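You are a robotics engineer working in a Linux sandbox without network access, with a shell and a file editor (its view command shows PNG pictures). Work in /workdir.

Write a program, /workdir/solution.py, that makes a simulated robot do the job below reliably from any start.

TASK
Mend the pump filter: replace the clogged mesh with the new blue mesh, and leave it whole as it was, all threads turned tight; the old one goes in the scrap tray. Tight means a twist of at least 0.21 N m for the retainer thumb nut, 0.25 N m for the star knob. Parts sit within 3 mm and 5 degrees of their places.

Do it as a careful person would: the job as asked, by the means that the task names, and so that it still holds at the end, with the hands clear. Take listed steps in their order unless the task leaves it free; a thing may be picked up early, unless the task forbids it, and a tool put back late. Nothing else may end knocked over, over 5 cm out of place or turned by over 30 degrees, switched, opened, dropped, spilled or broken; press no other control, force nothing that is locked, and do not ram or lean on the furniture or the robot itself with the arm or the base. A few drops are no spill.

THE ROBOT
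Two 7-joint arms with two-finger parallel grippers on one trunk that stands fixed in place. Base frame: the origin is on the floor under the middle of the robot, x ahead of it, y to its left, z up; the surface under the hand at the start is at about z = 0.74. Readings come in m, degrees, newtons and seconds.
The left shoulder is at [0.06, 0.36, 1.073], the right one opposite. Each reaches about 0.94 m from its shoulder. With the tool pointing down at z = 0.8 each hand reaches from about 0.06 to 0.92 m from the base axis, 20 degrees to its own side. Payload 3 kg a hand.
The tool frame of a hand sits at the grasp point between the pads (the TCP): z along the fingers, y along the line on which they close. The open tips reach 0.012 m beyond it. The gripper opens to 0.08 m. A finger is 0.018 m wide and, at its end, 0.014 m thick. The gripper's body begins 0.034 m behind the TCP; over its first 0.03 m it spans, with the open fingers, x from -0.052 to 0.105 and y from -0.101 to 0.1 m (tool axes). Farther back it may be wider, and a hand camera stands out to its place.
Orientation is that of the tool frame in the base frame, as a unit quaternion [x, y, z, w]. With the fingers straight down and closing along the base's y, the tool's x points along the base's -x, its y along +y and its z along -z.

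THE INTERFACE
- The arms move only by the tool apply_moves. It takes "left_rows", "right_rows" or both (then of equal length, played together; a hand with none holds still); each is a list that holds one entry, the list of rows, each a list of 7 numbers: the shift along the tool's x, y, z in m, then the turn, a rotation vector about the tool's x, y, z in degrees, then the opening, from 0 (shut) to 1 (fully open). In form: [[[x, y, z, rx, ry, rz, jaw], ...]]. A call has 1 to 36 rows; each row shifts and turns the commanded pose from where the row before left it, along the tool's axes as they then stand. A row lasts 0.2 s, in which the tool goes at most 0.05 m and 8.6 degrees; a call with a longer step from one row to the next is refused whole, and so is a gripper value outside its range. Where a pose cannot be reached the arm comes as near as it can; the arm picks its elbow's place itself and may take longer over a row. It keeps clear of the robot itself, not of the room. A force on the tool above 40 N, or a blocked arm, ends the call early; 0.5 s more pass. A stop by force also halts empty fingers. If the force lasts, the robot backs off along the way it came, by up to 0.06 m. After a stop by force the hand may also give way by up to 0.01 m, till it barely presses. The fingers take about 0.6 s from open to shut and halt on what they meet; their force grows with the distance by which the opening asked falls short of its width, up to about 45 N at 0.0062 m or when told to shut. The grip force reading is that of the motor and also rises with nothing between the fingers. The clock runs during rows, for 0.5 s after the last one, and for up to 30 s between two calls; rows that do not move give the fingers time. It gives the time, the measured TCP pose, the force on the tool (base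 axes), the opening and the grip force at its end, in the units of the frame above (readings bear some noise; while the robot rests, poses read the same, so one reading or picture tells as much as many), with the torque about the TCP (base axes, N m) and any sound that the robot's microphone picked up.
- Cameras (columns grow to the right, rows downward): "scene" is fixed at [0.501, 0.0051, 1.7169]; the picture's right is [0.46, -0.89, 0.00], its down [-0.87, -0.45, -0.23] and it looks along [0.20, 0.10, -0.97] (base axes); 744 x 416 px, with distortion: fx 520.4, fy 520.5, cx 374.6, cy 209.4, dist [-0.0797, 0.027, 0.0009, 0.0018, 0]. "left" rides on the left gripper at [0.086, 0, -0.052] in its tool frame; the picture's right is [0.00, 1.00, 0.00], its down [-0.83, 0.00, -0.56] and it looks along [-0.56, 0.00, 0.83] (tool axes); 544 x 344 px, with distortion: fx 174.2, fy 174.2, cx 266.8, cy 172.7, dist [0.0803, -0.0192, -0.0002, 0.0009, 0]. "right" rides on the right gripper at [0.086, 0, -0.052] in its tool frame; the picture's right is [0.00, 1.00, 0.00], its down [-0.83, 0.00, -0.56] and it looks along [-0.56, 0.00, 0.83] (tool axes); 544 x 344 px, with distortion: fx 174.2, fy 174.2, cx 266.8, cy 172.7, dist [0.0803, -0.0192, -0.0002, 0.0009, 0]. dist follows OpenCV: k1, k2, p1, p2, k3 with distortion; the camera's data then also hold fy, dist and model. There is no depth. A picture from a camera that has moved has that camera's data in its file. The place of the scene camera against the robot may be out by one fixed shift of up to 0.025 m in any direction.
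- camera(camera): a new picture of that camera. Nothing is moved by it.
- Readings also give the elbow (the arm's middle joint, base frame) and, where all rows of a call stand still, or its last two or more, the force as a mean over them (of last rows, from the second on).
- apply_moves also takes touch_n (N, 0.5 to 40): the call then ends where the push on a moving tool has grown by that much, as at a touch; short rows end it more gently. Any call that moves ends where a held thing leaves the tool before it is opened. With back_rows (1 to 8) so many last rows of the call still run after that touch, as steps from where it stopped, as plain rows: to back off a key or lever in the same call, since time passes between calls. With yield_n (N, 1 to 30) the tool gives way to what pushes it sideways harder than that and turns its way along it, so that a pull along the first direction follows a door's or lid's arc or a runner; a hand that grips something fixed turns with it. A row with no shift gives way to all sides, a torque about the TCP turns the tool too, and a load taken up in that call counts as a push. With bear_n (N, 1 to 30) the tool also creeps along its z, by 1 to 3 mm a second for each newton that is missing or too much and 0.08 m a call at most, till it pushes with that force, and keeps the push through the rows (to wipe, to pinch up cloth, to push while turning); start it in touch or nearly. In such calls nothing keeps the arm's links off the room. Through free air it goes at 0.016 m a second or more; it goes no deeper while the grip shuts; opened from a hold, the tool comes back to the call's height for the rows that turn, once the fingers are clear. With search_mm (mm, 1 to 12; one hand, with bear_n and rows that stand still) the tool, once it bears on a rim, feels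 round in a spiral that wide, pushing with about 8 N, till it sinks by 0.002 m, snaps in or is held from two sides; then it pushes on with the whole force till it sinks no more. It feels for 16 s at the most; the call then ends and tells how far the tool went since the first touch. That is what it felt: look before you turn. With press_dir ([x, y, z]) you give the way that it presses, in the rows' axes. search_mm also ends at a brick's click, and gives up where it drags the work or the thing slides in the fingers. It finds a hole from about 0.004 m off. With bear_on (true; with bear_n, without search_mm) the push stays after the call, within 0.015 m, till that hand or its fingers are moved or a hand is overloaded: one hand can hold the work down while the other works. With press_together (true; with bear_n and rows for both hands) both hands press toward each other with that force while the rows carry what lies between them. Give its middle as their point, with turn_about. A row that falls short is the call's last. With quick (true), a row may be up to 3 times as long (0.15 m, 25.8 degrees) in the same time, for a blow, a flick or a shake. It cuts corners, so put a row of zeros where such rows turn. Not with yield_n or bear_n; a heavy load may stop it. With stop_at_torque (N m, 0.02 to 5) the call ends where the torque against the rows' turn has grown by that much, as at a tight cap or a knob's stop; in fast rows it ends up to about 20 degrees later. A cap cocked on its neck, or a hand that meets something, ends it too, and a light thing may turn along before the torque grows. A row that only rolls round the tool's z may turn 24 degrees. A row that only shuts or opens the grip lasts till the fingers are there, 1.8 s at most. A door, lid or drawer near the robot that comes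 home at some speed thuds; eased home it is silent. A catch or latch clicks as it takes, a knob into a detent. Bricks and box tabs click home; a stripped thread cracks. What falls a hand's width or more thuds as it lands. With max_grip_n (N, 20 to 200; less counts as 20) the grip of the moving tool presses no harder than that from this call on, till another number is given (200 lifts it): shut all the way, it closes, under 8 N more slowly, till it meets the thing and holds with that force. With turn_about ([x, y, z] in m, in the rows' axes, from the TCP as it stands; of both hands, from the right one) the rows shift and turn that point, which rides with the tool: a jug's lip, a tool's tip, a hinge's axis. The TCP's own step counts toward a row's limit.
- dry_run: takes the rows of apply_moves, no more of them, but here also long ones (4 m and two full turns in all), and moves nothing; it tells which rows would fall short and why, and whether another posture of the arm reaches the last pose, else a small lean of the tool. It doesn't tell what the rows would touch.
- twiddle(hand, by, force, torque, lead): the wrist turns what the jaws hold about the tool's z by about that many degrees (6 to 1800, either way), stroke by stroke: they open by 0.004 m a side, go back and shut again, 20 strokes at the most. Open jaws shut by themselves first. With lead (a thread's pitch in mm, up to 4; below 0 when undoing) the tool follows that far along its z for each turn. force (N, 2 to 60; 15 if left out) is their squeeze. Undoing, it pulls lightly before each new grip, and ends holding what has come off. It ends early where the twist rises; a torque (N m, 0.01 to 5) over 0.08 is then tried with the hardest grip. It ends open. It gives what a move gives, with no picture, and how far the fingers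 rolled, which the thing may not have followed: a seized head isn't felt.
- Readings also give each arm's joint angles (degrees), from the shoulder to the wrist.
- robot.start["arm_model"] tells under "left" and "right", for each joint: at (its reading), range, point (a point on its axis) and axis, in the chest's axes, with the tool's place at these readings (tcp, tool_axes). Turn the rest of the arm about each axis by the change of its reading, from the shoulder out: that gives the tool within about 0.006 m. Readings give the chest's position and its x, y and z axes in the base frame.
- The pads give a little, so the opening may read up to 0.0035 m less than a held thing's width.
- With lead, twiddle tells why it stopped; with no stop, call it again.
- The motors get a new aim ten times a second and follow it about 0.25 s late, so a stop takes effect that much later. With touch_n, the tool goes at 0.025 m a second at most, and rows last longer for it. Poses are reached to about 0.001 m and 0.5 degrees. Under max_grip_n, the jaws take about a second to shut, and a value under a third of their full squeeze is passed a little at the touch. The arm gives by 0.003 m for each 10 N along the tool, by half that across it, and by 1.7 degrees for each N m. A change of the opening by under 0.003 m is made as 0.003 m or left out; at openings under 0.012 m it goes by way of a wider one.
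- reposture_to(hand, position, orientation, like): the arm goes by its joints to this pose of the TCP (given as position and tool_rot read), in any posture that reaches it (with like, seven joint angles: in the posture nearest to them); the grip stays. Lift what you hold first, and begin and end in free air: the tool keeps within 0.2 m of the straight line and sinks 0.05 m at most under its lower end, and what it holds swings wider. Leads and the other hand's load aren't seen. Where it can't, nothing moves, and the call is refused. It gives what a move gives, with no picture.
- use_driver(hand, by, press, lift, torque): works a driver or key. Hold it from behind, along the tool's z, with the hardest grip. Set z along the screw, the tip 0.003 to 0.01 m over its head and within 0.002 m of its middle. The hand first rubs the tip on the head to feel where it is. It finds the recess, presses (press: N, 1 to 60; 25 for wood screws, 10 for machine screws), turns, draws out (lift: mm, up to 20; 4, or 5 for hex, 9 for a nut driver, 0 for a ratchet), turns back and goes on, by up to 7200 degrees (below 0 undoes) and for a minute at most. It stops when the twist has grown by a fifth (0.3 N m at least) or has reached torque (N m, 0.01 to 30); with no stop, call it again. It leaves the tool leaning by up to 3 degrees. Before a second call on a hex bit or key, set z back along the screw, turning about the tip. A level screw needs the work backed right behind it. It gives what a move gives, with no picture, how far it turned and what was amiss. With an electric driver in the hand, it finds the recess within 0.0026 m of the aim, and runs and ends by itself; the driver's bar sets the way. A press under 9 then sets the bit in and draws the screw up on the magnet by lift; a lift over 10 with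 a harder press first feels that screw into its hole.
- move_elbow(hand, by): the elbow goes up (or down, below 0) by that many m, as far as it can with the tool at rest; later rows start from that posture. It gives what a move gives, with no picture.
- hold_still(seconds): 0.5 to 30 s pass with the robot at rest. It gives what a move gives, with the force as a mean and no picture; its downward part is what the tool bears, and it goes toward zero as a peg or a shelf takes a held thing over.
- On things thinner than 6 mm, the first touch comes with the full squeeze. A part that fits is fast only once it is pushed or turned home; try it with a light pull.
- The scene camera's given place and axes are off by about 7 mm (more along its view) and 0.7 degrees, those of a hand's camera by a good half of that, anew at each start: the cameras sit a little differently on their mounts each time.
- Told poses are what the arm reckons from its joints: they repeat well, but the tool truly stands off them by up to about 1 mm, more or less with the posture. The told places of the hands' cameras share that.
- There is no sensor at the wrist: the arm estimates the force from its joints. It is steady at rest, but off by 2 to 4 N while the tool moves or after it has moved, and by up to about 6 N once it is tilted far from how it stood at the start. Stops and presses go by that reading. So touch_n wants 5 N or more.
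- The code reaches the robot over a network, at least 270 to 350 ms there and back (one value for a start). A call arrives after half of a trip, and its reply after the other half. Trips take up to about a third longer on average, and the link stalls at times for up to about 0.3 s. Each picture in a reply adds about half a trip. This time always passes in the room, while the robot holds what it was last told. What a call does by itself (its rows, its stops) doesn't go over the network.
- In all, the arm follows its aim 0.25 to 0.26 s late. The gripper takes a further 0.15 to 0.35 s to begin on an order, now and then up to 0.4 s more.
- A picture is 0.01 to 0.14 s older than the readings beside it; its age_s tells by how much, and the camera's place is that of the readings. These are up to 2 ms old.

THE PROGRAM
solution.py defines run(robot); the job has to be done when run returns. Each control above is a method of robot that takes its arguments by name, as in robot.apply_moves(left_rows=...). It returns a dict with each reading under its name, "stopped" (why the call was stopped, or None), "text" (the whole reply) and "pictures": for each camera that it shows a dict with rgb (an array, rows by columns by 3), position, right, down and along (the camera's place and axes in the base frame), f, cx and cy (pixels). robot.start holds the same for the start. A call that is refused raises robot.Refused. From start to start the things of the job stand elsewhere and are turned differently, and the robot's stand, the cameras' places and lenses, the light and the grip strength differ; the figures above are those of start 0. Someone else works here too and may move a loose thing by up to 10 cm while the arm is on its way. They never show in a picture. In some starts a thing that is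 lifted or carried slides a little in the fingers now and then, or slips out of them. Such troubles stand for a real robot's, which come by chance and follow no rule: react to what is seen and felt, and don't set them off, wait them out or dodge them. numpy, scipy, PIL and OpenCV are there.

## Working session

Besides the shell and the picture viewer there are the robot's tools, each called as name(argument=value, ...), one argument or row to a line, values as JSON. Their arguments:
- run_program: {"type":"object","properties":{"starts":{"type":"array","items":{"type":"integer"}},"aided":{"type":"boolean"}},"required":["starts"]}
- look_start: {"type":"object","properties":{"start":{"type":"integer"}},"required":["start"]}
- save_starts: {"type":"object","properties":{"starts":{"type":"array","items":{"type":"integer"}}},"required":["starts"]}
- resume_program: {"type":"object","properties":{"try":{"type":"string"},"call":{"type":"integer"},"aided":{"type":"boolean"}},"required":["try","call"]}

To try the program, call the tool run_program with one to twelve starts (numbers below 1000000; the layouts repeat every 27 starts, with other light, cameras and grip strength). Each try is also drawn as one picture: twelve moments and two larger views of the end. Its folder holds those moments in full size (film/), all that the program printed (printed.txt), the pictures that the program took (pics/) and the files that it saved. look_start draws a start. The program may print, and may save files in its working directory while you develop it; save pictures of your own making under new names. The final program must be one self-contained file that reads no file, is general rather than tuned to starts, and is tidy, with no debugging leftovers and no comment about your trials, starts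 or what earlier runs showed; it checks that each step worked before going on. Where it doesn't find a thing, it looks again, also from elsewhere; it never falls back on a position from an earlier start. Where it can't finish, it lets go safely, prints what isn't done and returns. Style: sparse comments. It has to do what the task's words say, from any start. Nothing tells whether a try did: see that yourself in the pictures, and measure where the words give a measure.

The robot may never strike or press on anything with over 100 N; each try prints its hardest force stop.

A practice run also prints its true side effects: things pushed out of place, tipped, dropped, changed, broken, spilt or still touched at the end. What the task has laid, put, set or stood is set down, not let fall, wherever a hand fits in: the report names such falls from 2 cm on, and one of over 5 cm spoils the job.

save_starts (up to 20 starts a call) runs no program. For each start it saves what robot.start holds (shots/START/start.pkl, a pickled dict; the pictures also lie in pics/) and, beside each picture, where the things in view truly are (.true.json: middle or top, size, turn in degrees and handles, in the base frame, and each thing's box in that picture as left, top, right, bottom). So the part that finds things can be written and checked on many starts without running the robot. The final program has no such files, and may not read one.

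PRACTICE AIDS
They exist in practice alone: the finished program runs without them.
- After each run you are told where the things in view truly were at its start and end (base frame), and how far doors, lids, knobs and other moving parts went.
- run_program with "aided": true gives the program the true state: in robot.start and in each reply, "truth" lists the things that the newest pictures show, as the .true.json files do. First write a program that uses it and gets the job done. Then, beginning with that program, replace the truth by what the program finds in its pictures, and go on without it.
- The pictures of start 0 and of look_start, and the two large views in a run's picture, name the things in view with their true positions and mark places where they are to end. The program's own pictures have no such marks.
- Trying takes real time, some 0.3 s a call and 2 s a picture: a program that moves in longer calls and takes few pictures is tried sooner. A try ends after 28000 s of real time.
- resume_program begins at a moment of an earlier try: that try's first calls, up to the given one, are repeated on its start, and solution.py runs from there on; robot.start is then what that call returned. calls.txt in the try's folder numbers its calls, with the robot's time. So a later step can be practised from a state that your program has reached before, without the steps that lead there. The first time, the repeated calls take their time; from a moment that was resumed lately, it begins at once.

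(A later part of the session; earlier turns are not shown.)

View /workdir/tmp/a.png

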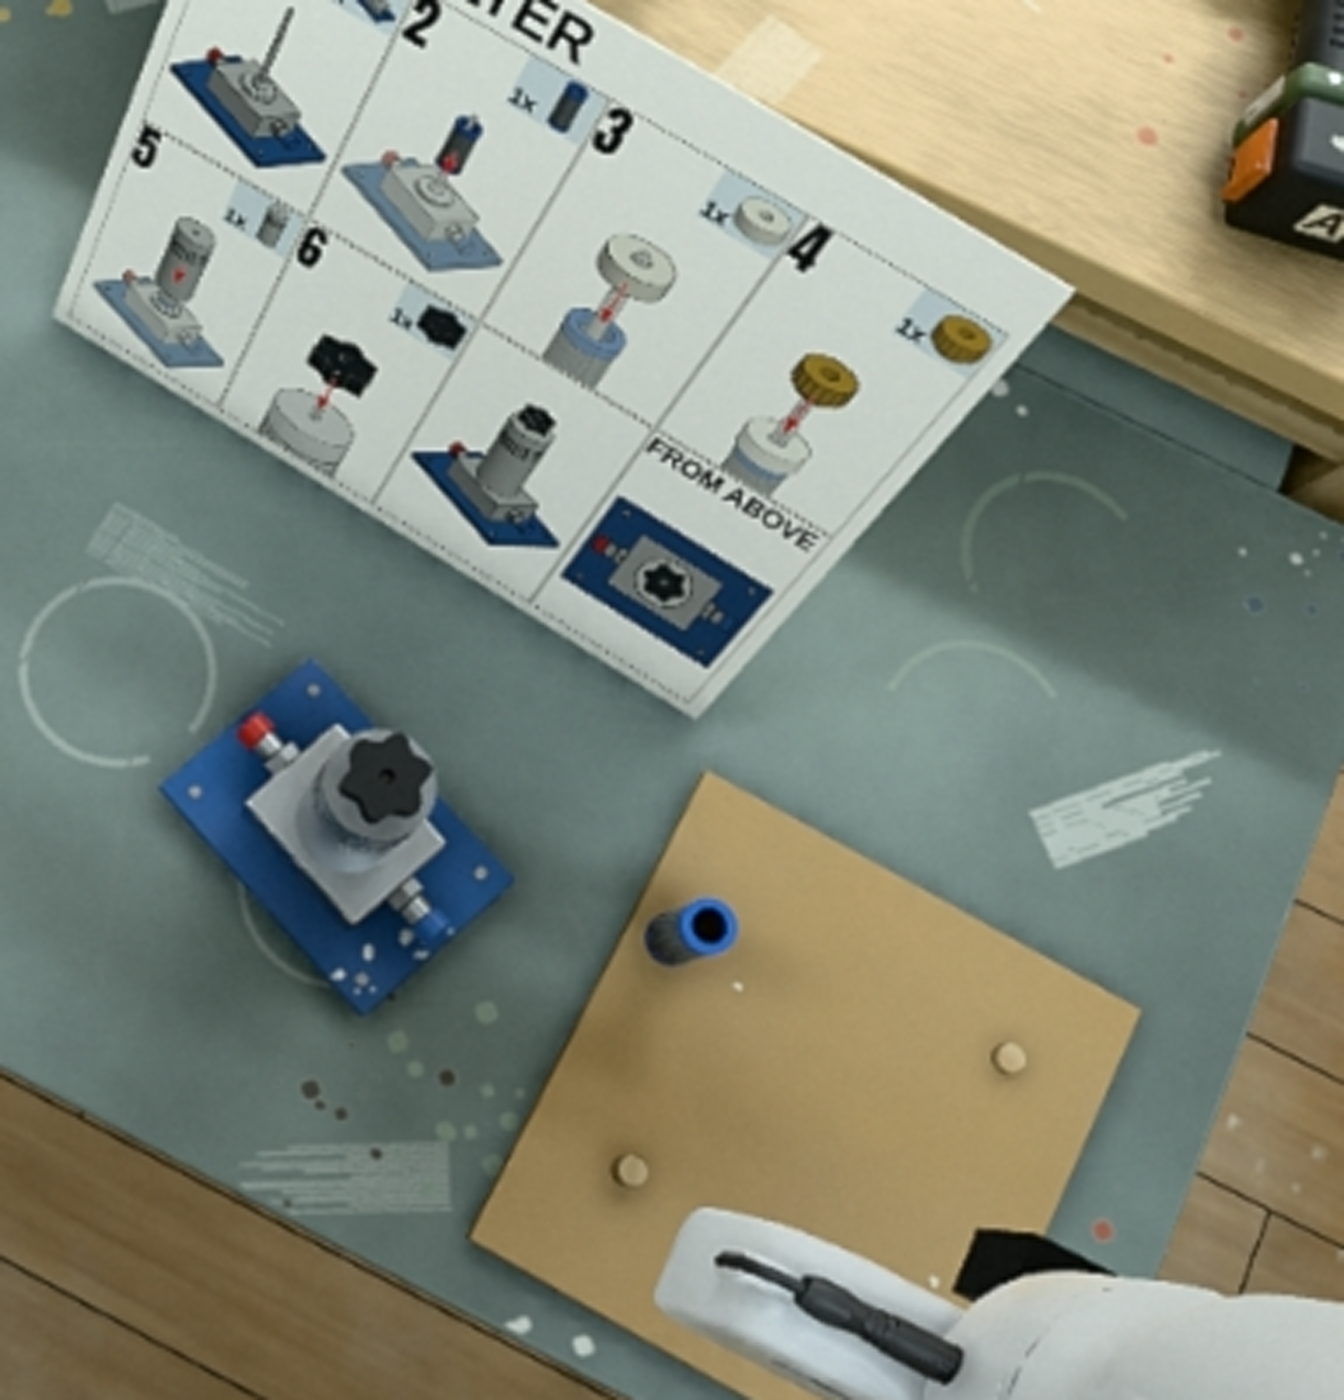

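View /workdir/tmp/scenes0.png

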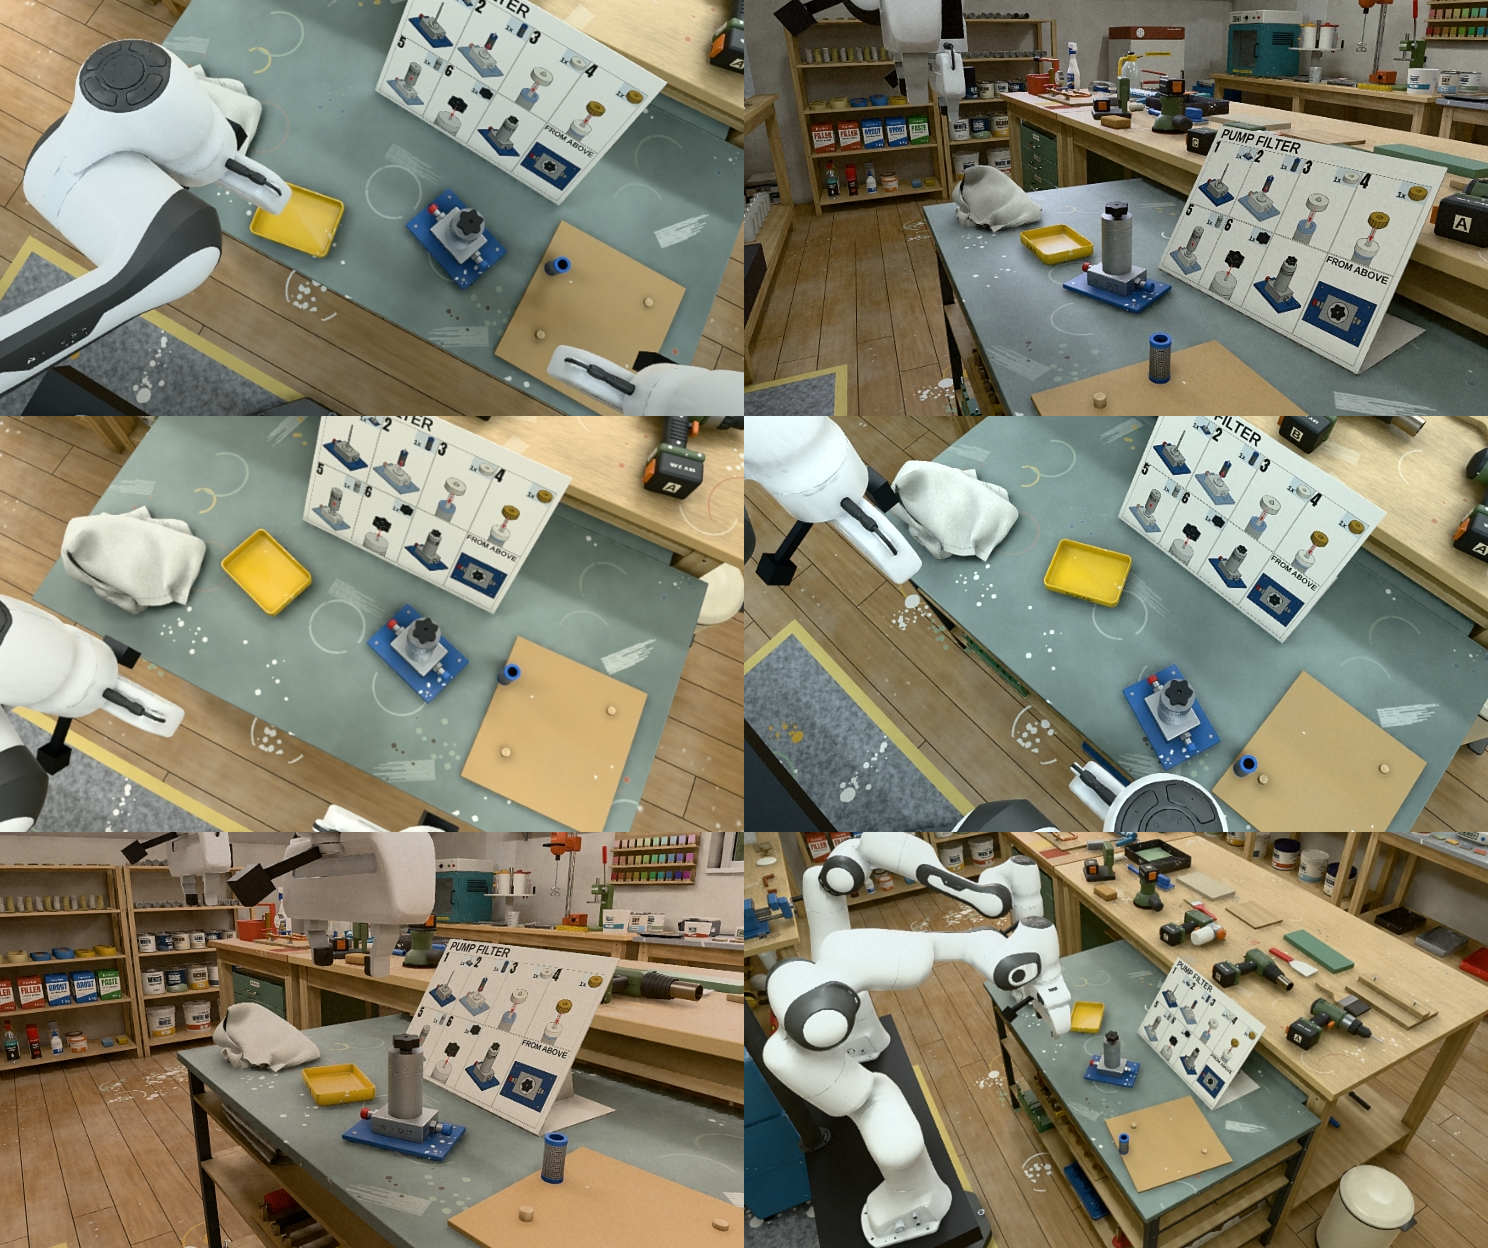

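View /workdir/tmp/scenes1.png

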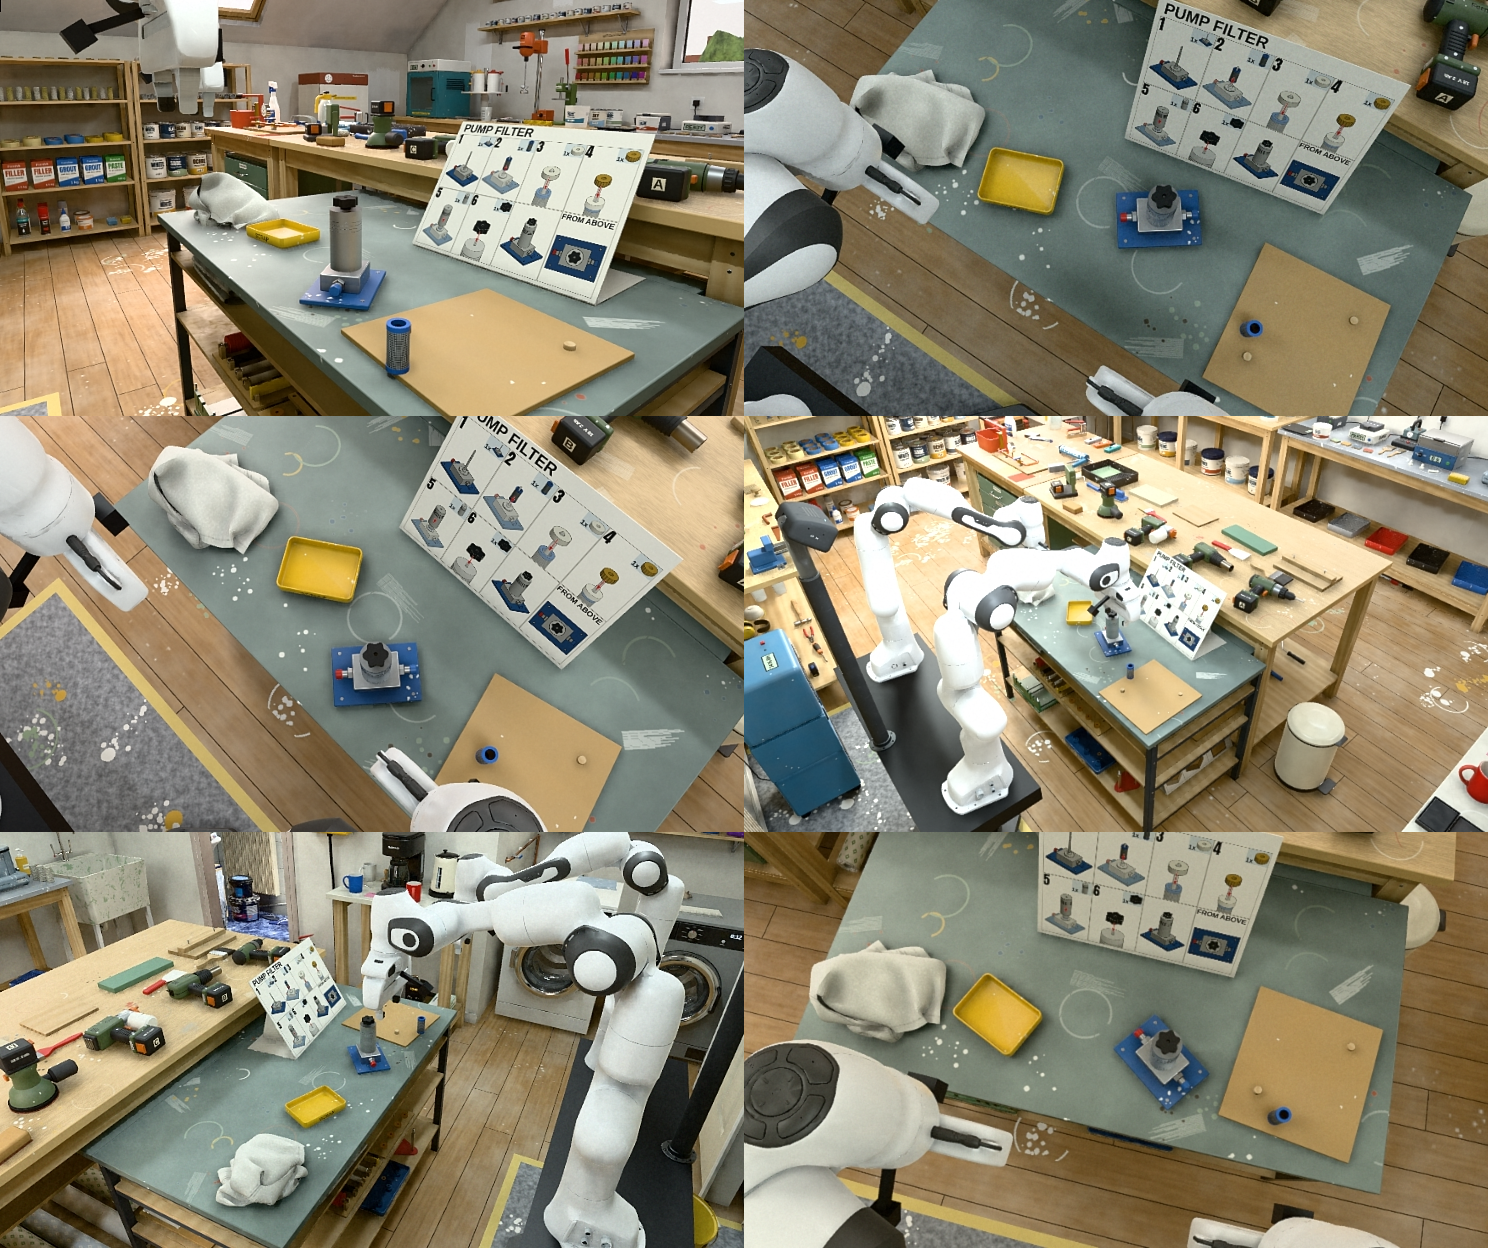

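View /workdir/tmp/scenes2.png

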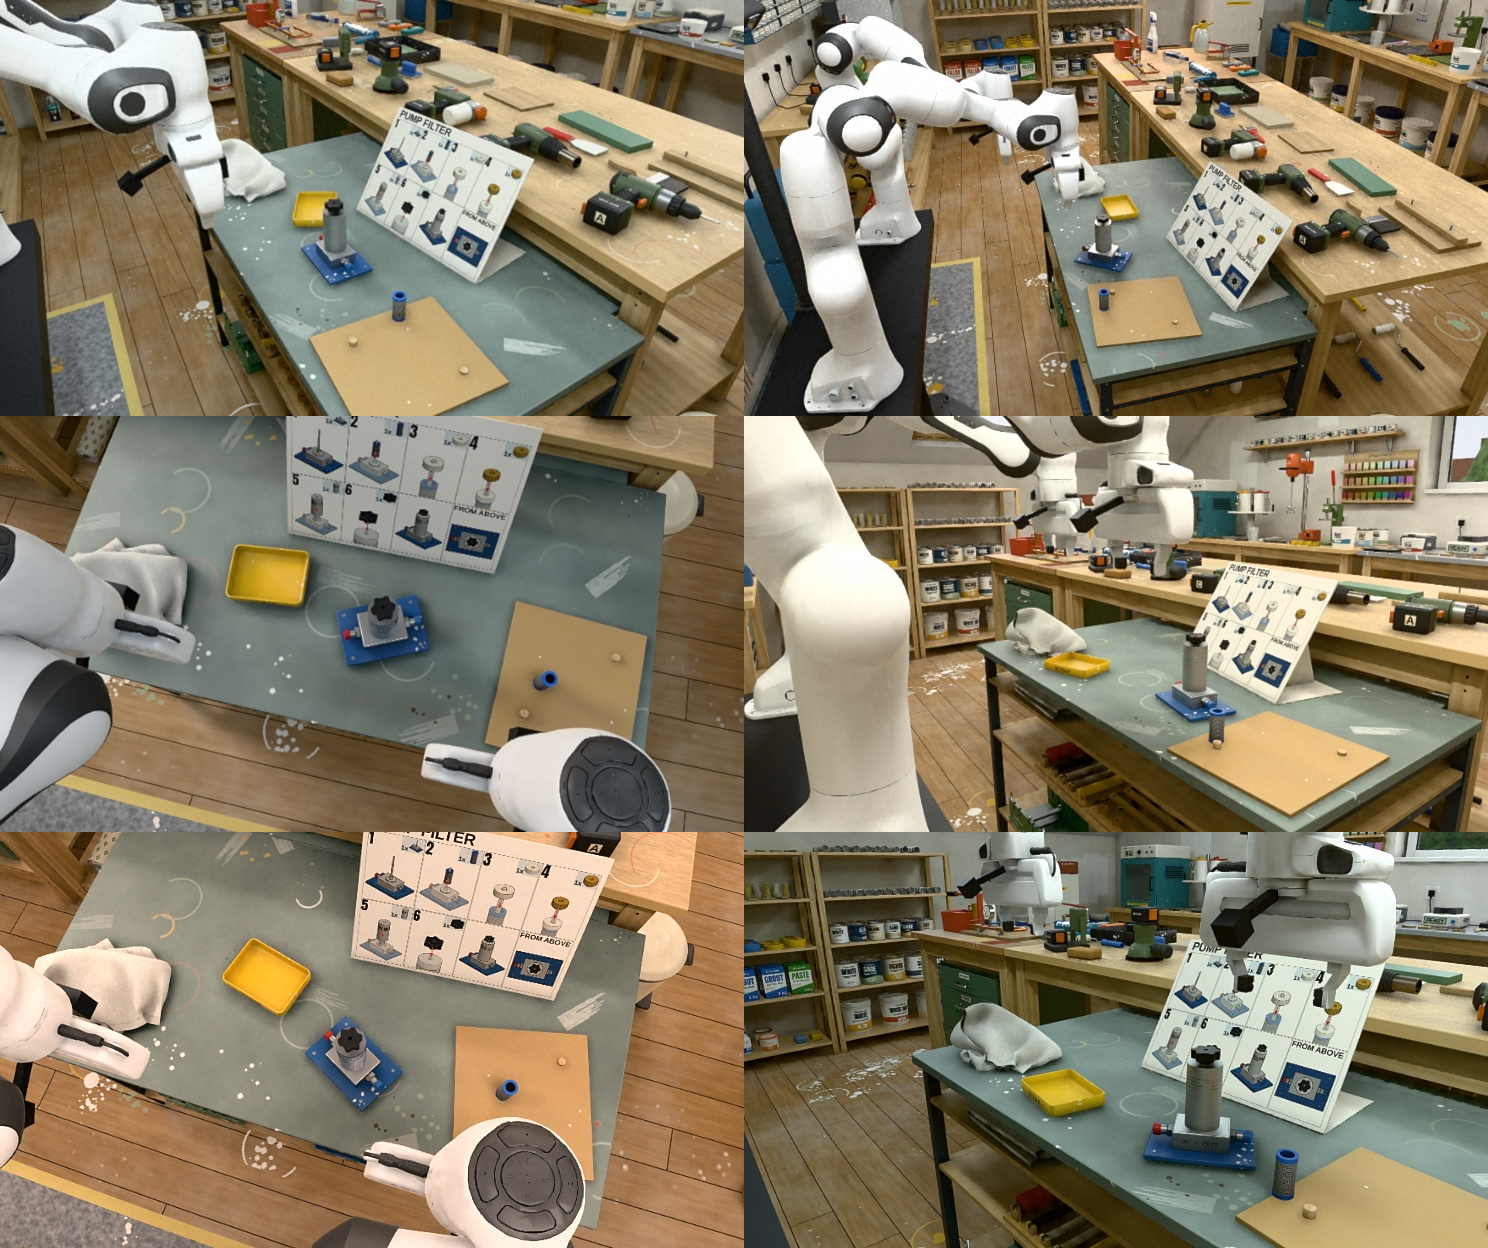

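save_starts(
  starts=[20,21,22,23,24,25,26],
)

```text
shots/20: start.pkl, pics/000_scene.true.json, pics/000_right.true.json, pics/000_left.true.json
shots/21: start.pkl, pics/000_scene.true.json, pics/000_right.true.json, pics/000_left.true.json
shots/22: start.pkl, pics/000_scene.true.json, pics/000_right.true.json, pics/000_left.true.json
shots/23: start.pkl, pics/000_scene.true.json, pics/000_right.true.json, pics/000_left.true.json
shots/24: start.pkl, pics/000_scene.true.json, pics/000_right.true.json, pics/000_left.true.json
shots/25: start.pkl, pics/000_scene.true.json, pics/000_right.true.json, pics/000_left.true.json
shots/26: start.pkl, pics/000_scene.true.json, pics/000_right.true.json, pics/000_left.true.json
```

```bash
mkdir -p /workdir/dev && cd /workdir/dev && cat > explib.py <<'EOF'
import numpy as np, cv2, pickle, json
from scipy.spatial.transform import Rotation as Rot
np.set_printoptions(precision=4, suppress=True, linewidth=160)
DOWN = np.diag([-1.0, 1.0, -1.0])
def rz(d): return Rot.from_euler('z', d, degrees=True).as_matrix()
def ry(d): return Rot.from_euler('y', d, degrees=True).as_matrix()
def rx(d): return Rot.from_euler('x', d, degrees=True).as_matrix()
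def pose(yaw=0, pitch=0):
    return rz(yaw) @ ry(-pitch) @ DOWN
class X:
    def __init__(s, robot):
        s.robot = robot; s.last = robot.start; s.n = 0; s.truth = {}
        s.jaw = {h: min(1.0, robot.start[h+'_gripper_width']/0.08) for h in ('left', 'right')}
        s.take(robot.start)
    def take(s, r):
        if 'left_position' in r: s.last = r
        t = r.get('truth')
        if t:
            for th in (t['things'] if isinstance(t, dict) else t): s.truth[th['name']] = th
        return r
    def p(s, h): return np.array(s.last[h+'_position'])
    def R(s, h): return Rot.from_quat(s.last[h+'_tool_rot']).as_matrix()
    def show(s, h, tag=''):
        r = s.last
        print(tag, h, 't', r['clock'], 'p', s.p(h), 'rot', Rot.from_matrix(s.R(h) @ DOWN).as_euler('ZYX', degrees=True).round(1), 'F', r[h+'_wrist_force'], 'T', r[h+'_wrist_torque'], 'w', r[h+'_gripper_width'], 'g', r[h+'_finger_force'], 'q', r[h+'_joint angles'], 'stop', r['stopped'])
    def extra(s, r):
        for l in r['text'].split('\n'):
            if not l.startswith(('left_', 'right_', 'chest', 'clock')): print('   >>', l)
    def rows(s, h, p, R, jaw, step=0.035, turn=7.0):
        p0, R0 = s.p(h), s.R(h)
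        rv = Rot.from_matrix(R0.T @ R).as_rotvec()
        n = max(1, int(np.ceil(max(np.linalg.norm(p-p0)/step, np.degrees(np.linalg.norm(rv))/turn))))
        out = []
        for i in range(n):
            Ri = R0 @ Rot.from_rotvec(rv*i/n).as_matrix()
            out.append([*map(float, Ri.T @ (p-p0)/n), *map(float, np.degrees(rv)/n), jaw])
        return out
    def move(s, h, p=None, R=None, jaw=None, step=0.035, turn=7.0, tag='move', **kw):
        p = s.p(h) if p is None else np.array(p, float); R = s.R(h) if R is None else R
        if jaw is not None: s.jaw[h] = jaw
        rows = s.rows(h, p, R, s.jaw[h], step, turn)
        for i in range(0, len(rows), 36):
            r = s.take(s.robot.apply_moves(**{h+'_rows': [rows[i:i+36]]}, **kw))
            if r['stopped']: break
        s.show(h, tag); s.extra(r)
        return r
    def raw(s, h, rows, tag='raw', **kw):
        s.jaw[h] = rows[-1][6]
        r = s.take(s.robot.apply_moves(**{h+'_rows': [rows]}, **kw)); s.show(h, tag); s.extra(r); return r
    def grip(s, h, jaw, **kw):
        return s.raw(h, [[0, 0, 0, 0, 0, 0, jaw]], tag='grip', **kw)
    def twiddle(s, h, **kw):
        r = s.take(s.robot.twiddle(hand=h, **kw)); s.show(h, 'twiddle'); s.extra(r); return r
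    def snap(s, cam, name):
        r = s.take(s.robot.camera(camera=cam))
        pic = r['pictures'][cam]
        d = dict(pic); d['truth'] = r.get('truth')
        for h in ('left', 'right'):
            d[h+'_p'] = s.p(h); d[h+'_R'] = s.R(h); d[h+'_w'] = s.last[h+'_gripper_width']
        pickle.dump(d, open(f'x_{name}.pkl', 'wb'))
        cv2.imwrite(f'x_{name}.png', pic['rgb'][:, :, ::-1])
        return r
    def tell(s):
        for k, v in s.truth.items():
            if 'shorts' not in k: print('   truth', {a: b for a, b in v.items() if a != 'box'})
EOF
cat > mk.sh <<'EOF'
#!/bin/bash
cat /workdir/dev/explib.py /workdir/dev/$1 > /workdir/solution.py
EOF
chmod +x mk.sh
cat > e1.py <<'EOF'
def run(robot):
    x = X(robot); x.tell()
    c = np.array(x.truth['star knob']['centre'])
    x.move('right', [c[0], c[1], 1.0], pose(0))
    r = x.snap('right', 'above'); print(r.keys()); print(r['text'])
    x.move('right', [c[0], c[1], 0.93], pose(0))
    x.snap('right', 'above2')
    x.move('right', [c[0], c[1], 0.93], pose(22))
    x.move('right', [c[0], c[1], 0.895], pose(22))
    x.snap('right', 'at')
    r = x.twiddle('right', by=-1800, force=30, lead=-1.0); print(r.keys())
    x.snap('right', 'after'); x.snap('scene', 'after_s'); x.tell()
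EOF
./mk.sh e1.py
```

```text
(no output)
```

run_program(
  starts=[0],
  aided=true,
)

```text
start 0: the program ran to its end; ended at 82 s after 10 calls; force stops 0; side effects: none; picture: runs/003_start0/film.png
truly, at the start (base frame, m): pump filter block middle [0.72, -0.054, 0.817], turned -112.0 degrees; blue mesh middle [0.751, -0.234, 0.777], turned 110.0 degrees; filter bowl middle [0.72, -0.054, 0.83], turned -112.0 degrees; star knob middle [0.72, -0.054, 0.889], turned -112.0 degrees; scrap top [0.616, 0.223, 0.744], turned -82.0 degrees; scrap tray middle [0.616, 0.223, 0.752], turned -82.0 degrees; parts board middle [0.698, -0.339, 0.75], turned -92.0 degrees; white work shorts middle [0.694, 0.521, 0.773], its own corners (two of the hem, then the upper outer ends) [[0.648, 0.531, 0.741], [0.657, 0.402, 0.741], [0.761, 0.403, 0.746], [0.787, 0.551, 0.742]], the middle of its top edge [0.714, 0.445, 0.741], 18% lying open
truly, at the end (base frame, m): pump filter block middle [0.72, -0.054, 0.817], turned -112.0 degrees; blue mesh middle [0.751, -0.234, 0.777], turned 110.0 degrees; filter bowl middle [0.72, -0.054, 0.83], turned -112.0 degrees; star knob middle [0.72, -0.054, 0.892], turned 98.0 degrees; scrap top [0.616, 0.223, 0.744], turned -82.0 degrees; pump filter leaflet middle [0.986, -0.001, 0.873], turned -96.0 degrees; scrap tray middle [0.616, 0.223, 0.752], turned -82.0 degrees; parts board middle [0.698, -0.339, 0.75], turned -92.0 degrees; white work shorts middle [0.694, 0.521, 0.773], its own corners (two of the hem, then the upper outer ends) [[0.648, 0.531, 0.741], [0.657, 0.402, 0.741], [0.761, 0.403, 0.746], [0.787, 0.551, 0.742]], the middle of its top edge [0.714, 0.445, 0.741], 18% lying open
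 0.0799 g 0.1 q [18.6, 40.4, 8.3, 80.6, -6.2, 59.4, 28.1] stop None
   >> right joints allow a turn about the tool's z of: [100.0, -260.0]
move right t 6.9 p [ 0.7203 -0.0536  0.9287] rot [21.9  0.1 -0.1] F [-0.2, 0.8, -0.4] T [-0.04, 0.12, 0.1] w 0.0799 g 0.0 q [16.0, 41.0, 11.9, 80.1, -9.1, 59.9, 7.7] stop None
   >> right joints allow a turn about the tool's z of: [120.0, -230.0]
move right t 8.2 p [ 0.7198 -0.0541  0.8954] rot [22.3  0.   0.4] F [0.7, 0.0, 0.1] T [-0.04, 0.32, 0.05] w 0.0799 g 0.0 q [15.9, 43.3, 11.8, 81.3, -9.2, 56.3, 7.3] stop None
   >> right joints allow a turn about the tool's z of: [130.0, -230.0]
twiddle right t 80.5 p [ 0.7197 -0.0538  0.8976] rot [-127.2   -0.6    0.6] F [-1.2, -1.2, 0.6] T [0.17, -0.03, 0.02] w 0.0614 g 0.0 q [-3.6, 50.8, 40.2, 79.5, -35.1, 62.6, -190.3] stop None
   >> fingers rolled: -930.0
   >> strokes: 6
dict_keys(['stopped', 'text', 'clock', 'left_position', 'left_tool_rot', 'left_wrist_force', 'left_mean force', 'left_wrist_torque', 'left_gripper_width', 'left_finger_force', 'left_joint angles', 'left_elbow', 'right_position', 'right_tool_rot', 'right_wrist_force', 'right_mean force', 'right_wrist_torque', 'right_gripper_width', 'right_finger_force', 'right_joint angles', 'right_elbow', 'chest position', 'chest axes', 'fingers rolled', 'strokes', 'truth', 'pictures'])
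   truth {'name': 'pump filter block', 'centre': [0.72, -0.054, 0.817], 'size': [0.16, 0.11, 0.154], 'yaw': -112.0, 'tilt': 0, 'foot_top_z': [0.74, 0.894]}
   truth {'name': 'blue mesh', 'centre': [0.751, -0.234, 0.777], 'size': [0.028, 0.028, 0.058], 'yaw': 110.0, 'tilt': 0, 'foot_top_z': [0.748, 0.806]}
   truth {'name': 'filter bowl', 'centre': [0.72, -0.054, 0.83], 'size': [0.052, 0.052, 0.099], 'yaw': -112.0, 'tilt': 0, 'foot_top_z': [0.781, 0.88]}
   truth {'name': 'star knob', 'centre': [0.72, -0.054, 0.892], 'size': [0.042, 0.042, 0.019], 'yaw': 98.0, 'tilt': 0, 'foot_top_z': [0.883, 0.902]}
   truth {'name': 'scrap', 'top': [0.616, 0.223, 0.744], 'size': [0.144, 0.104], 'yaw': -82.0}
   truth {'name': 'scrap tray', 'centre': [0.616, 0.223, 0.752], 'size': [0.15, 0.11, 0.025], 'yaw': -82.0, 'tilt': 0, 'foot_top_z': [0.74, 0.765]}
   truth {'name': 'parts board', 'centre': [0.698, -0.339, 0.75], 'size': [0.26, 0.28, 0.02], 'yaw': -92.0, 'tilt': 0, 'foot_top_z': [0.74, 0.76]}
   truth {'name': 'pump filter leaflet', 'centre': [0.986, -0.001, 0.873], 'size': [0.42, 0.193, 0.265], 'yaw': -96.0, 'tilt': 0, 'foot_top_z': [0.74, 1.005]}
```

```bash
cd /workdir; ls -R runs/003_start0 | head -50; cat runs/003_start0/printed.txt | head -60; cat runs/003_start0/calls.txt
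```

```text
runs/003_start0:
calls.txt
film
film.png
pics
printed.txt
solution.py
x_above.pkl
x_above.png
x_above2.pkl
x_above2.png
x_after.pkl
x_after.png
x_after_s.pkl
x_after_s.png
x_at.pkl
x_at.png

runs/003_start0/film:
00_0s.png
01_0s.png
02_5s.png
03_5s.png
04_5s.png
05_81s.png
06_81s.png
07_81s.png
08_81s.png
09_81s.png
10_82s.png
11_82s.png

runs/003_start0/pics:
000_left.json
000_left.png
000_right.json
000_right.png
000_scene.json
000_scene.png
002_right.json
002_right.png
004_right.json
004_right.png
008_right.json
008_right.png
011_right.json
011_right.png
012_scene.json
012_scene.png
   truth {'name': 'pump filter block', 'centre': [0.72, -0.054, 0.817], 'size': [0.16, 0.11, 0.154], 'yaw': -112.0, 'tilt': 0, 'foot_top_z': [0.74, 0.894]}
   truth {'name': 'blue mesh', 'centre': [0.751, -0.234, 0.777], 'size': [0.028, 0.028, 0.058], 'yaw': 110.0, 'tilt': 0, 'foot_top_z': [0.748, 0.806]}
   truth {'name': 'filter bowl', 'centre': [0.72, -0.054, 0.83], 'size': [0.052, 0.052, 0.099], 'yaw': -112.0, 'tilt': 0, 'foot_top_z': [0.781, 0.88]}
   truth {'name': 'star knob', 'centre': [0.72, -0.054, 0.889], 'size': [0.042, 0.042, 0.019], 'yaw': -112.0, 'tilt': 0, 'foot_top_z': [0.88, 0.899]}
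   truth {'name': 'scrap', 'top': [0.616, 0.223, 0.744], 'size': [0.144, 0.104], 'yaw': -82.0}
   truth {'name': 'scrap tray', 'centre': [0.616, 0.223, 0.752], 'size': [0.15, 0.11, 0.025], 'yaw': -82.0, 'tilt': 0, 'foot_top_z': [0.74, 0.765]}
   truth {'name': 'parts board', 'centre': [0.698, -0.339, 0.75], 'size': [0.26, 0.28, 0.02], 'yaw': -92.0, 'tilt': 0, 'foot_top_z': [0.74, 0.76]}
move right t 2.5 p [ 0.72   -0.0542  1.0011] rot [ 0.   0.  -0.1] F [-2.1, -1.6, 0.0] T [0.27, 0.0, -0.09] w 0.0799 g 0.2 q [18.5, 36.6, 8.8, 76.2, -5.7, 67.7, 27.8] stop None
   >> right joints allow a turn about the tool's z of: [100.0, -250.0]
dict_keys(['stopped', 'text', 'taken', 'truth', 'pictures'])
taken
move right t 4.6 p [ 0.7194 -0.0542  0.9298] rot [ 0.  -0.1  0. ] F [-0.1, 1.0, -0.8] T [-0.18, 0.01, 0.0] w 0.0799 g 0.1 q [18.6, 40.4, 8.3, 80.6, -6.2, 59.4, 28.1] stop None
   >> right joints allow a turn about the tool's z of: [100.0, -260.0]
move right t 6.9 p [ 0.7203 -0.0536  0.9287] rot [21.9  0.1 -0.1] F [-0.2, 0.8, -0.4] T [-0.04, 0.12, 0.1] w 0.0799 g 0.0 q [16.0, 41.0, 11.9, 80.1, -9.1, 59.9, 7.7] stop None
   >> right joints allow a turn about the tool's z of: [120.0, -230.0]
move right t 8.2 p [ 0.7198 -0.0541  0.8954] rot [22.3  0.   0.4] F [0.7, 0.0, 0.1] T [-0.04, 0.32, 0.05] w 0.0799 g 0.0 q [15.9, 43.3, 11.8, 81.3, -9.2, 56.3, 7.3] stop None
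   >> right joints allow a turn about the tool's z of: [130.0, -230.0]
twiddle right t 80.5 p [ 0.7197 -0.0538  0.8976] rot [-127.2   -0.6    0.6] F [-1.2, -1.2, 0.6] T [0.17, -0.03, 0.02] w 0.0614 g 0.0 q [-3.6, 50.8, 40.2, 79.5, -35.1, 62.6, -190.3] stop None
   >> fingers rolled: -930.0
   >> strokes: 6
dict_keys(['stopped', 'text', 'clock', 'left_position', 'left_tool_rot', 'left_wrist_force', 'left_mean force', 'left_wrist_torque', 'left_gripper_width', 'left_finger_force', 'left_joint angles', 'left_elbow', 'right_position', 'right_tool_rot', 'right_wrist_force', 'right_mean force', 'right_wrist_torque', 'right_gripper_width', 'right_finger_force', 'right_joint angles', 'right_elbow', 'chest position', 'chest axes', 'fingers rolled', 'strokes', 'truth', 'pictures'])
   truth {'name': 'pump filter block', 'centre': [0.72, -0.054, 0.817], 'size': [0.16, 0.11, 0.154], 'yaw': -112.0, 'tilt': 0, 'foot_top_z': [0.74, 0.894]}
   truth {'name': 'blue mesh', 'centre': [0.751, -0.234, 0.777], 'size': [0.028, 0.028, 0.058], 'yaw': 110.0, 'tilt': 0, 'foot_top_z': [0.748, 0.806]}
   truth {'name': 'filter bowl', 'centre': [0.72, -0.054, 0.83], 'size': [0.052, 0.052, 0.099], 'yaw': -112.0, 'tilt': 0, 'foot_top_z': [0.781, 0.88]}
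   truth {'name': 'star knob', 'centre': [0.72, -0.054, 0.892], 'size': [0.042, 0.042, 0.019], 'yaw': 98.0, 'tilt': 0, 'foot_top_z': [0.883, 0.902]}
   truth {'name': 'scrap', 'top': [0.616, 0.223, 0.744], 'size': [0.144, 0.104], 'yaw': -82.0}
   truth {'name': 'scrap tray', 'centre': [0.616, 0.223, 0.752], 'size': [0.15, 0.11, 0.025], 'yaw': -82.0, 'tilt': 0, 'foot_top_z': [0.74, 0.765]}
   truth {'name': 'parts board', 'centre': [0.698, -0.339, 0.75], 'size': [0.26, 0.28, 0.02], 'yaw': -92.0, 'tilt': 0, 'foot_top_z': [0.74, 0.76]}
   truth {'name': 'pump filter leaflet', 'centre': [0.986, -0.001, 0.873], 'size': [0.42, 0.193, 0.265], 'yaw': -96.0, 'tilt': 0, 'foot_top_z': [0.74, 1.005]}
1 2.5 s apply_moves
2 3.0 s camera
3 4.6 s apply_moves
4 5.0 s camera
5 6.9 s apply_moves
6 8.2 s apply_moves
7 8.6 s camera
8 80.5 s twiddle
9 80.9 s camera
10 81.4 s camera
```

View /workdir/runs/003_start0/film.png

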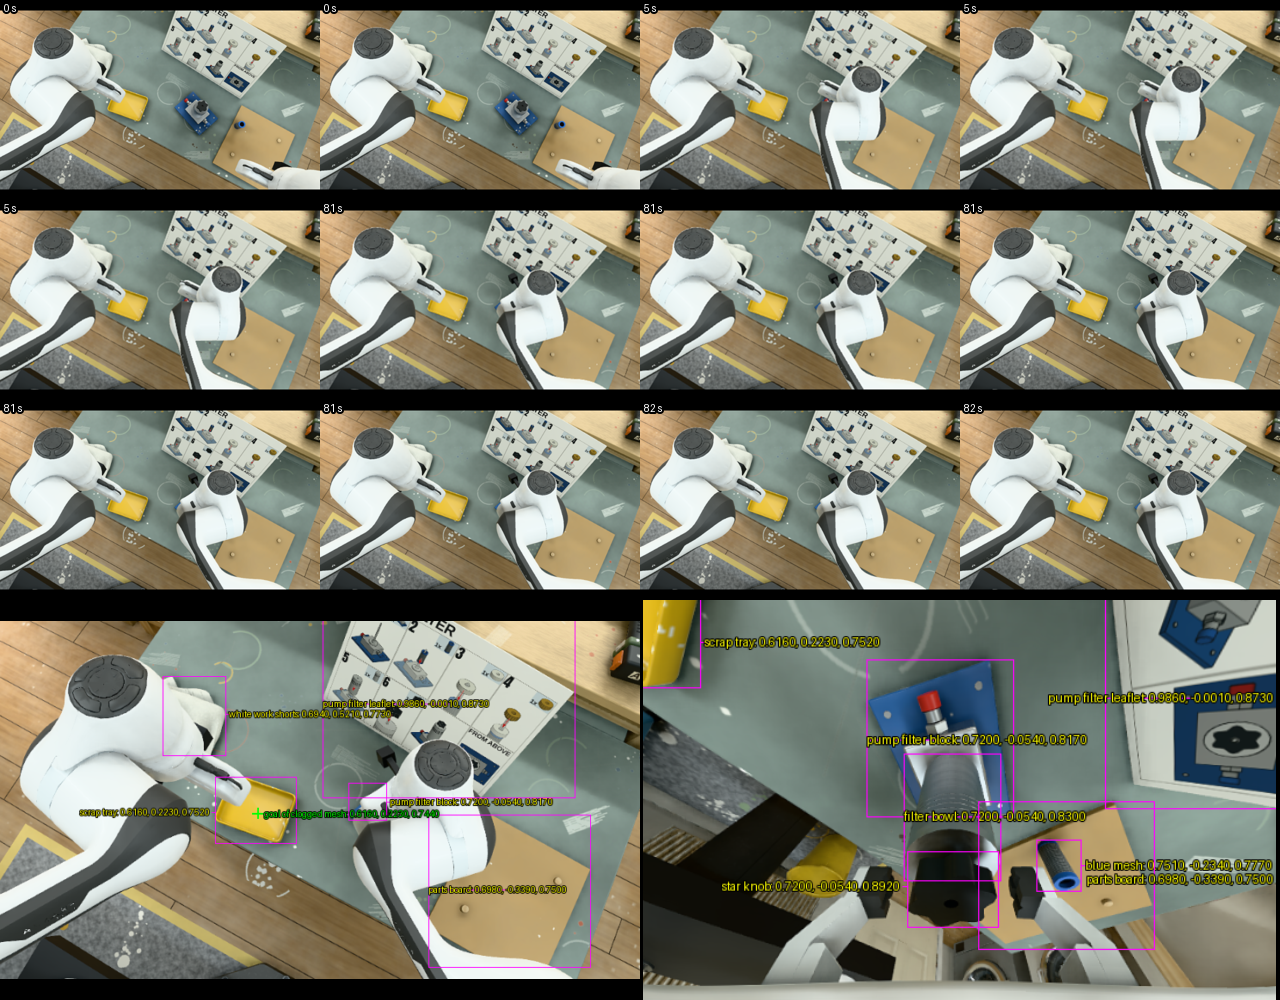

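```bash
cd /workdir && cat > dev/mont.py <<'EOF'
import sys, cv2, numpy as np
# mont.py out cols scale [crop x0,y0,x1,y1 | -] files...
out, cols, sc, crop = sys.argv[1], int(sys.argv[2]), float(sys.argv[3]), sys.argv[4]
ims = []
for f in sys.argv[5:]:
    im = cv2.imread(f)
    if crop != '-':
        a = list(map(int, crop.split(','))); im = im[a[1]:a[3], a[0]:a[2]]
    im = cv2.resize(im, None, fx=sc, fy=sc, interpolation=cv2.INTER_CUBIC if sc >= 1 else cv2.INTER_AREA)
    cv2.putText(im, f.split('/')[-1][:-4], (3, 14), cv2.FONT_HERSHEY_SIMPLEX, 0.5, (255, 0, 255), 1)
    ims.append(im)
h = max(i.shape[0] for i in ims); w = max(i.shape[1] for i in ims)
ims = [np.pad(i, ((0, h-i.shape[0]), (0, w-i.shape[1]), (0, 0))) for i in ims]
while len(ims) % cols: ims.append(np.zeros_like(ims[0]))
cv2.imwrite(out, np.vstack([np.hstack(ims[j:j+cols]) for j in range(0, len(ims), cols)]))
EOF
cd runs/003_start0; python3 /workdir/dev/mont.py /workdir/tmp/a.png 2 1.4 - x_above.png x_above2.png x_at.png x_after.png
```

```text
(no output)
```

View /workdir/tmp/a.png

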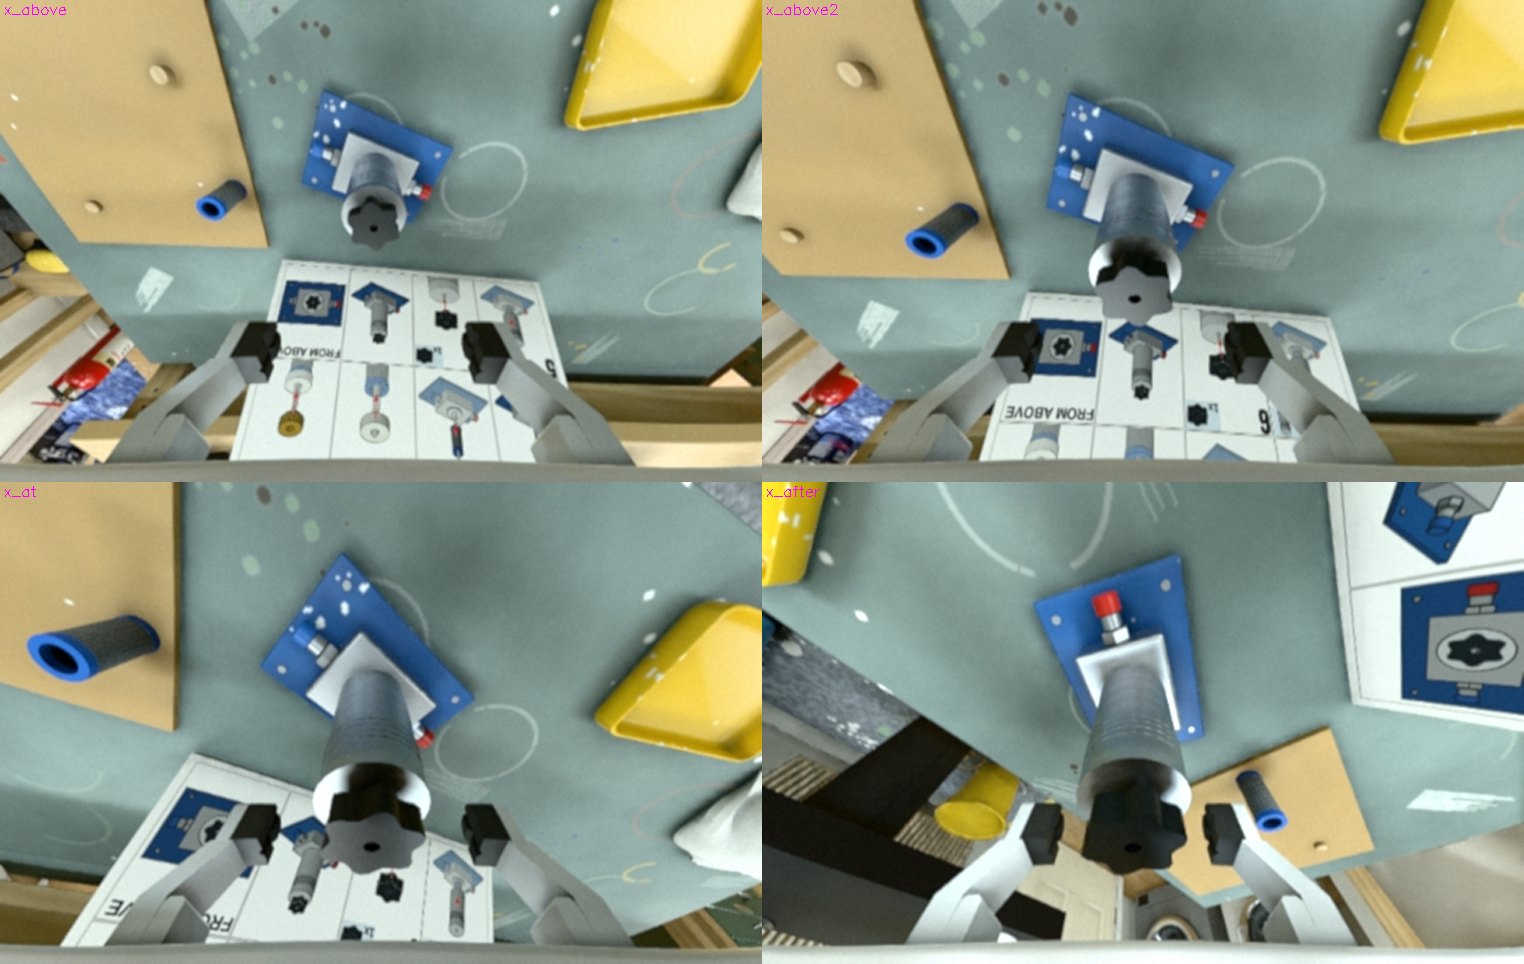

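```bash
cd /workdir/dev && cat > e2.py <<'EOF'
import time, os
def run(robot):
    x = X(robot); t0 = time.time(); print(t0, os.getcwd(), os.cpu_count(), robot.start.keys())
    print([a for a in dir(robot) if not a.startswith('_')])
    x.move('left', [0.66, 0.13, 0.90], rz(-60) @ pose(0, 35))
    print(time.time()-t0)
    for i in range(6):
        r = x.twiddle('right', by=-1800, force=30, lead=-1.25)
        print(time.time()-t0)
        x.snap('left', f'l{i}'); print(x.truth['star knob'])
        print(time.time()-t0)
        if r['right_finger_force'] > 3: break
    x.move('right', x.p('right') + [0, 0, 0.03], step=0.005)
    x.snap('left', 'lift'); x.snap('right', 'liftr'); x.tell()
EOF
cat > e2.py <<'EOF'
import time, os
def run(robot):
    r = robot.hold_still(seconds=0.5)
    robot.start.update(r)
    x = X(robot); t0 = time.time(); print(t0)
    x.move('left', [0.70, 0.16, 0.90], pose(-80, 35))
    print(time.time()-t0)
    for i in range(6):
        r = x.twiddle('right', by=-1800, force=30, lead=-1.25)
        print(time.time()-t0)
        x.snap('left', f'l{i}'); print(x.truth.get('star knob'))
        print(time.time()-t0)
        if r['right_finger_force'] > 3: break
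    x.move('right', x.p('right') + [0, 0, 0.03], step=0.005, jaw=0.0 if r['right_finger_force'] > 3 else None)
    x.snap('left', 'lift'); x.snap('right', 'liftr'); x.tell()
EOF
./mk.sh e2.py
```

```text
(no output)
```

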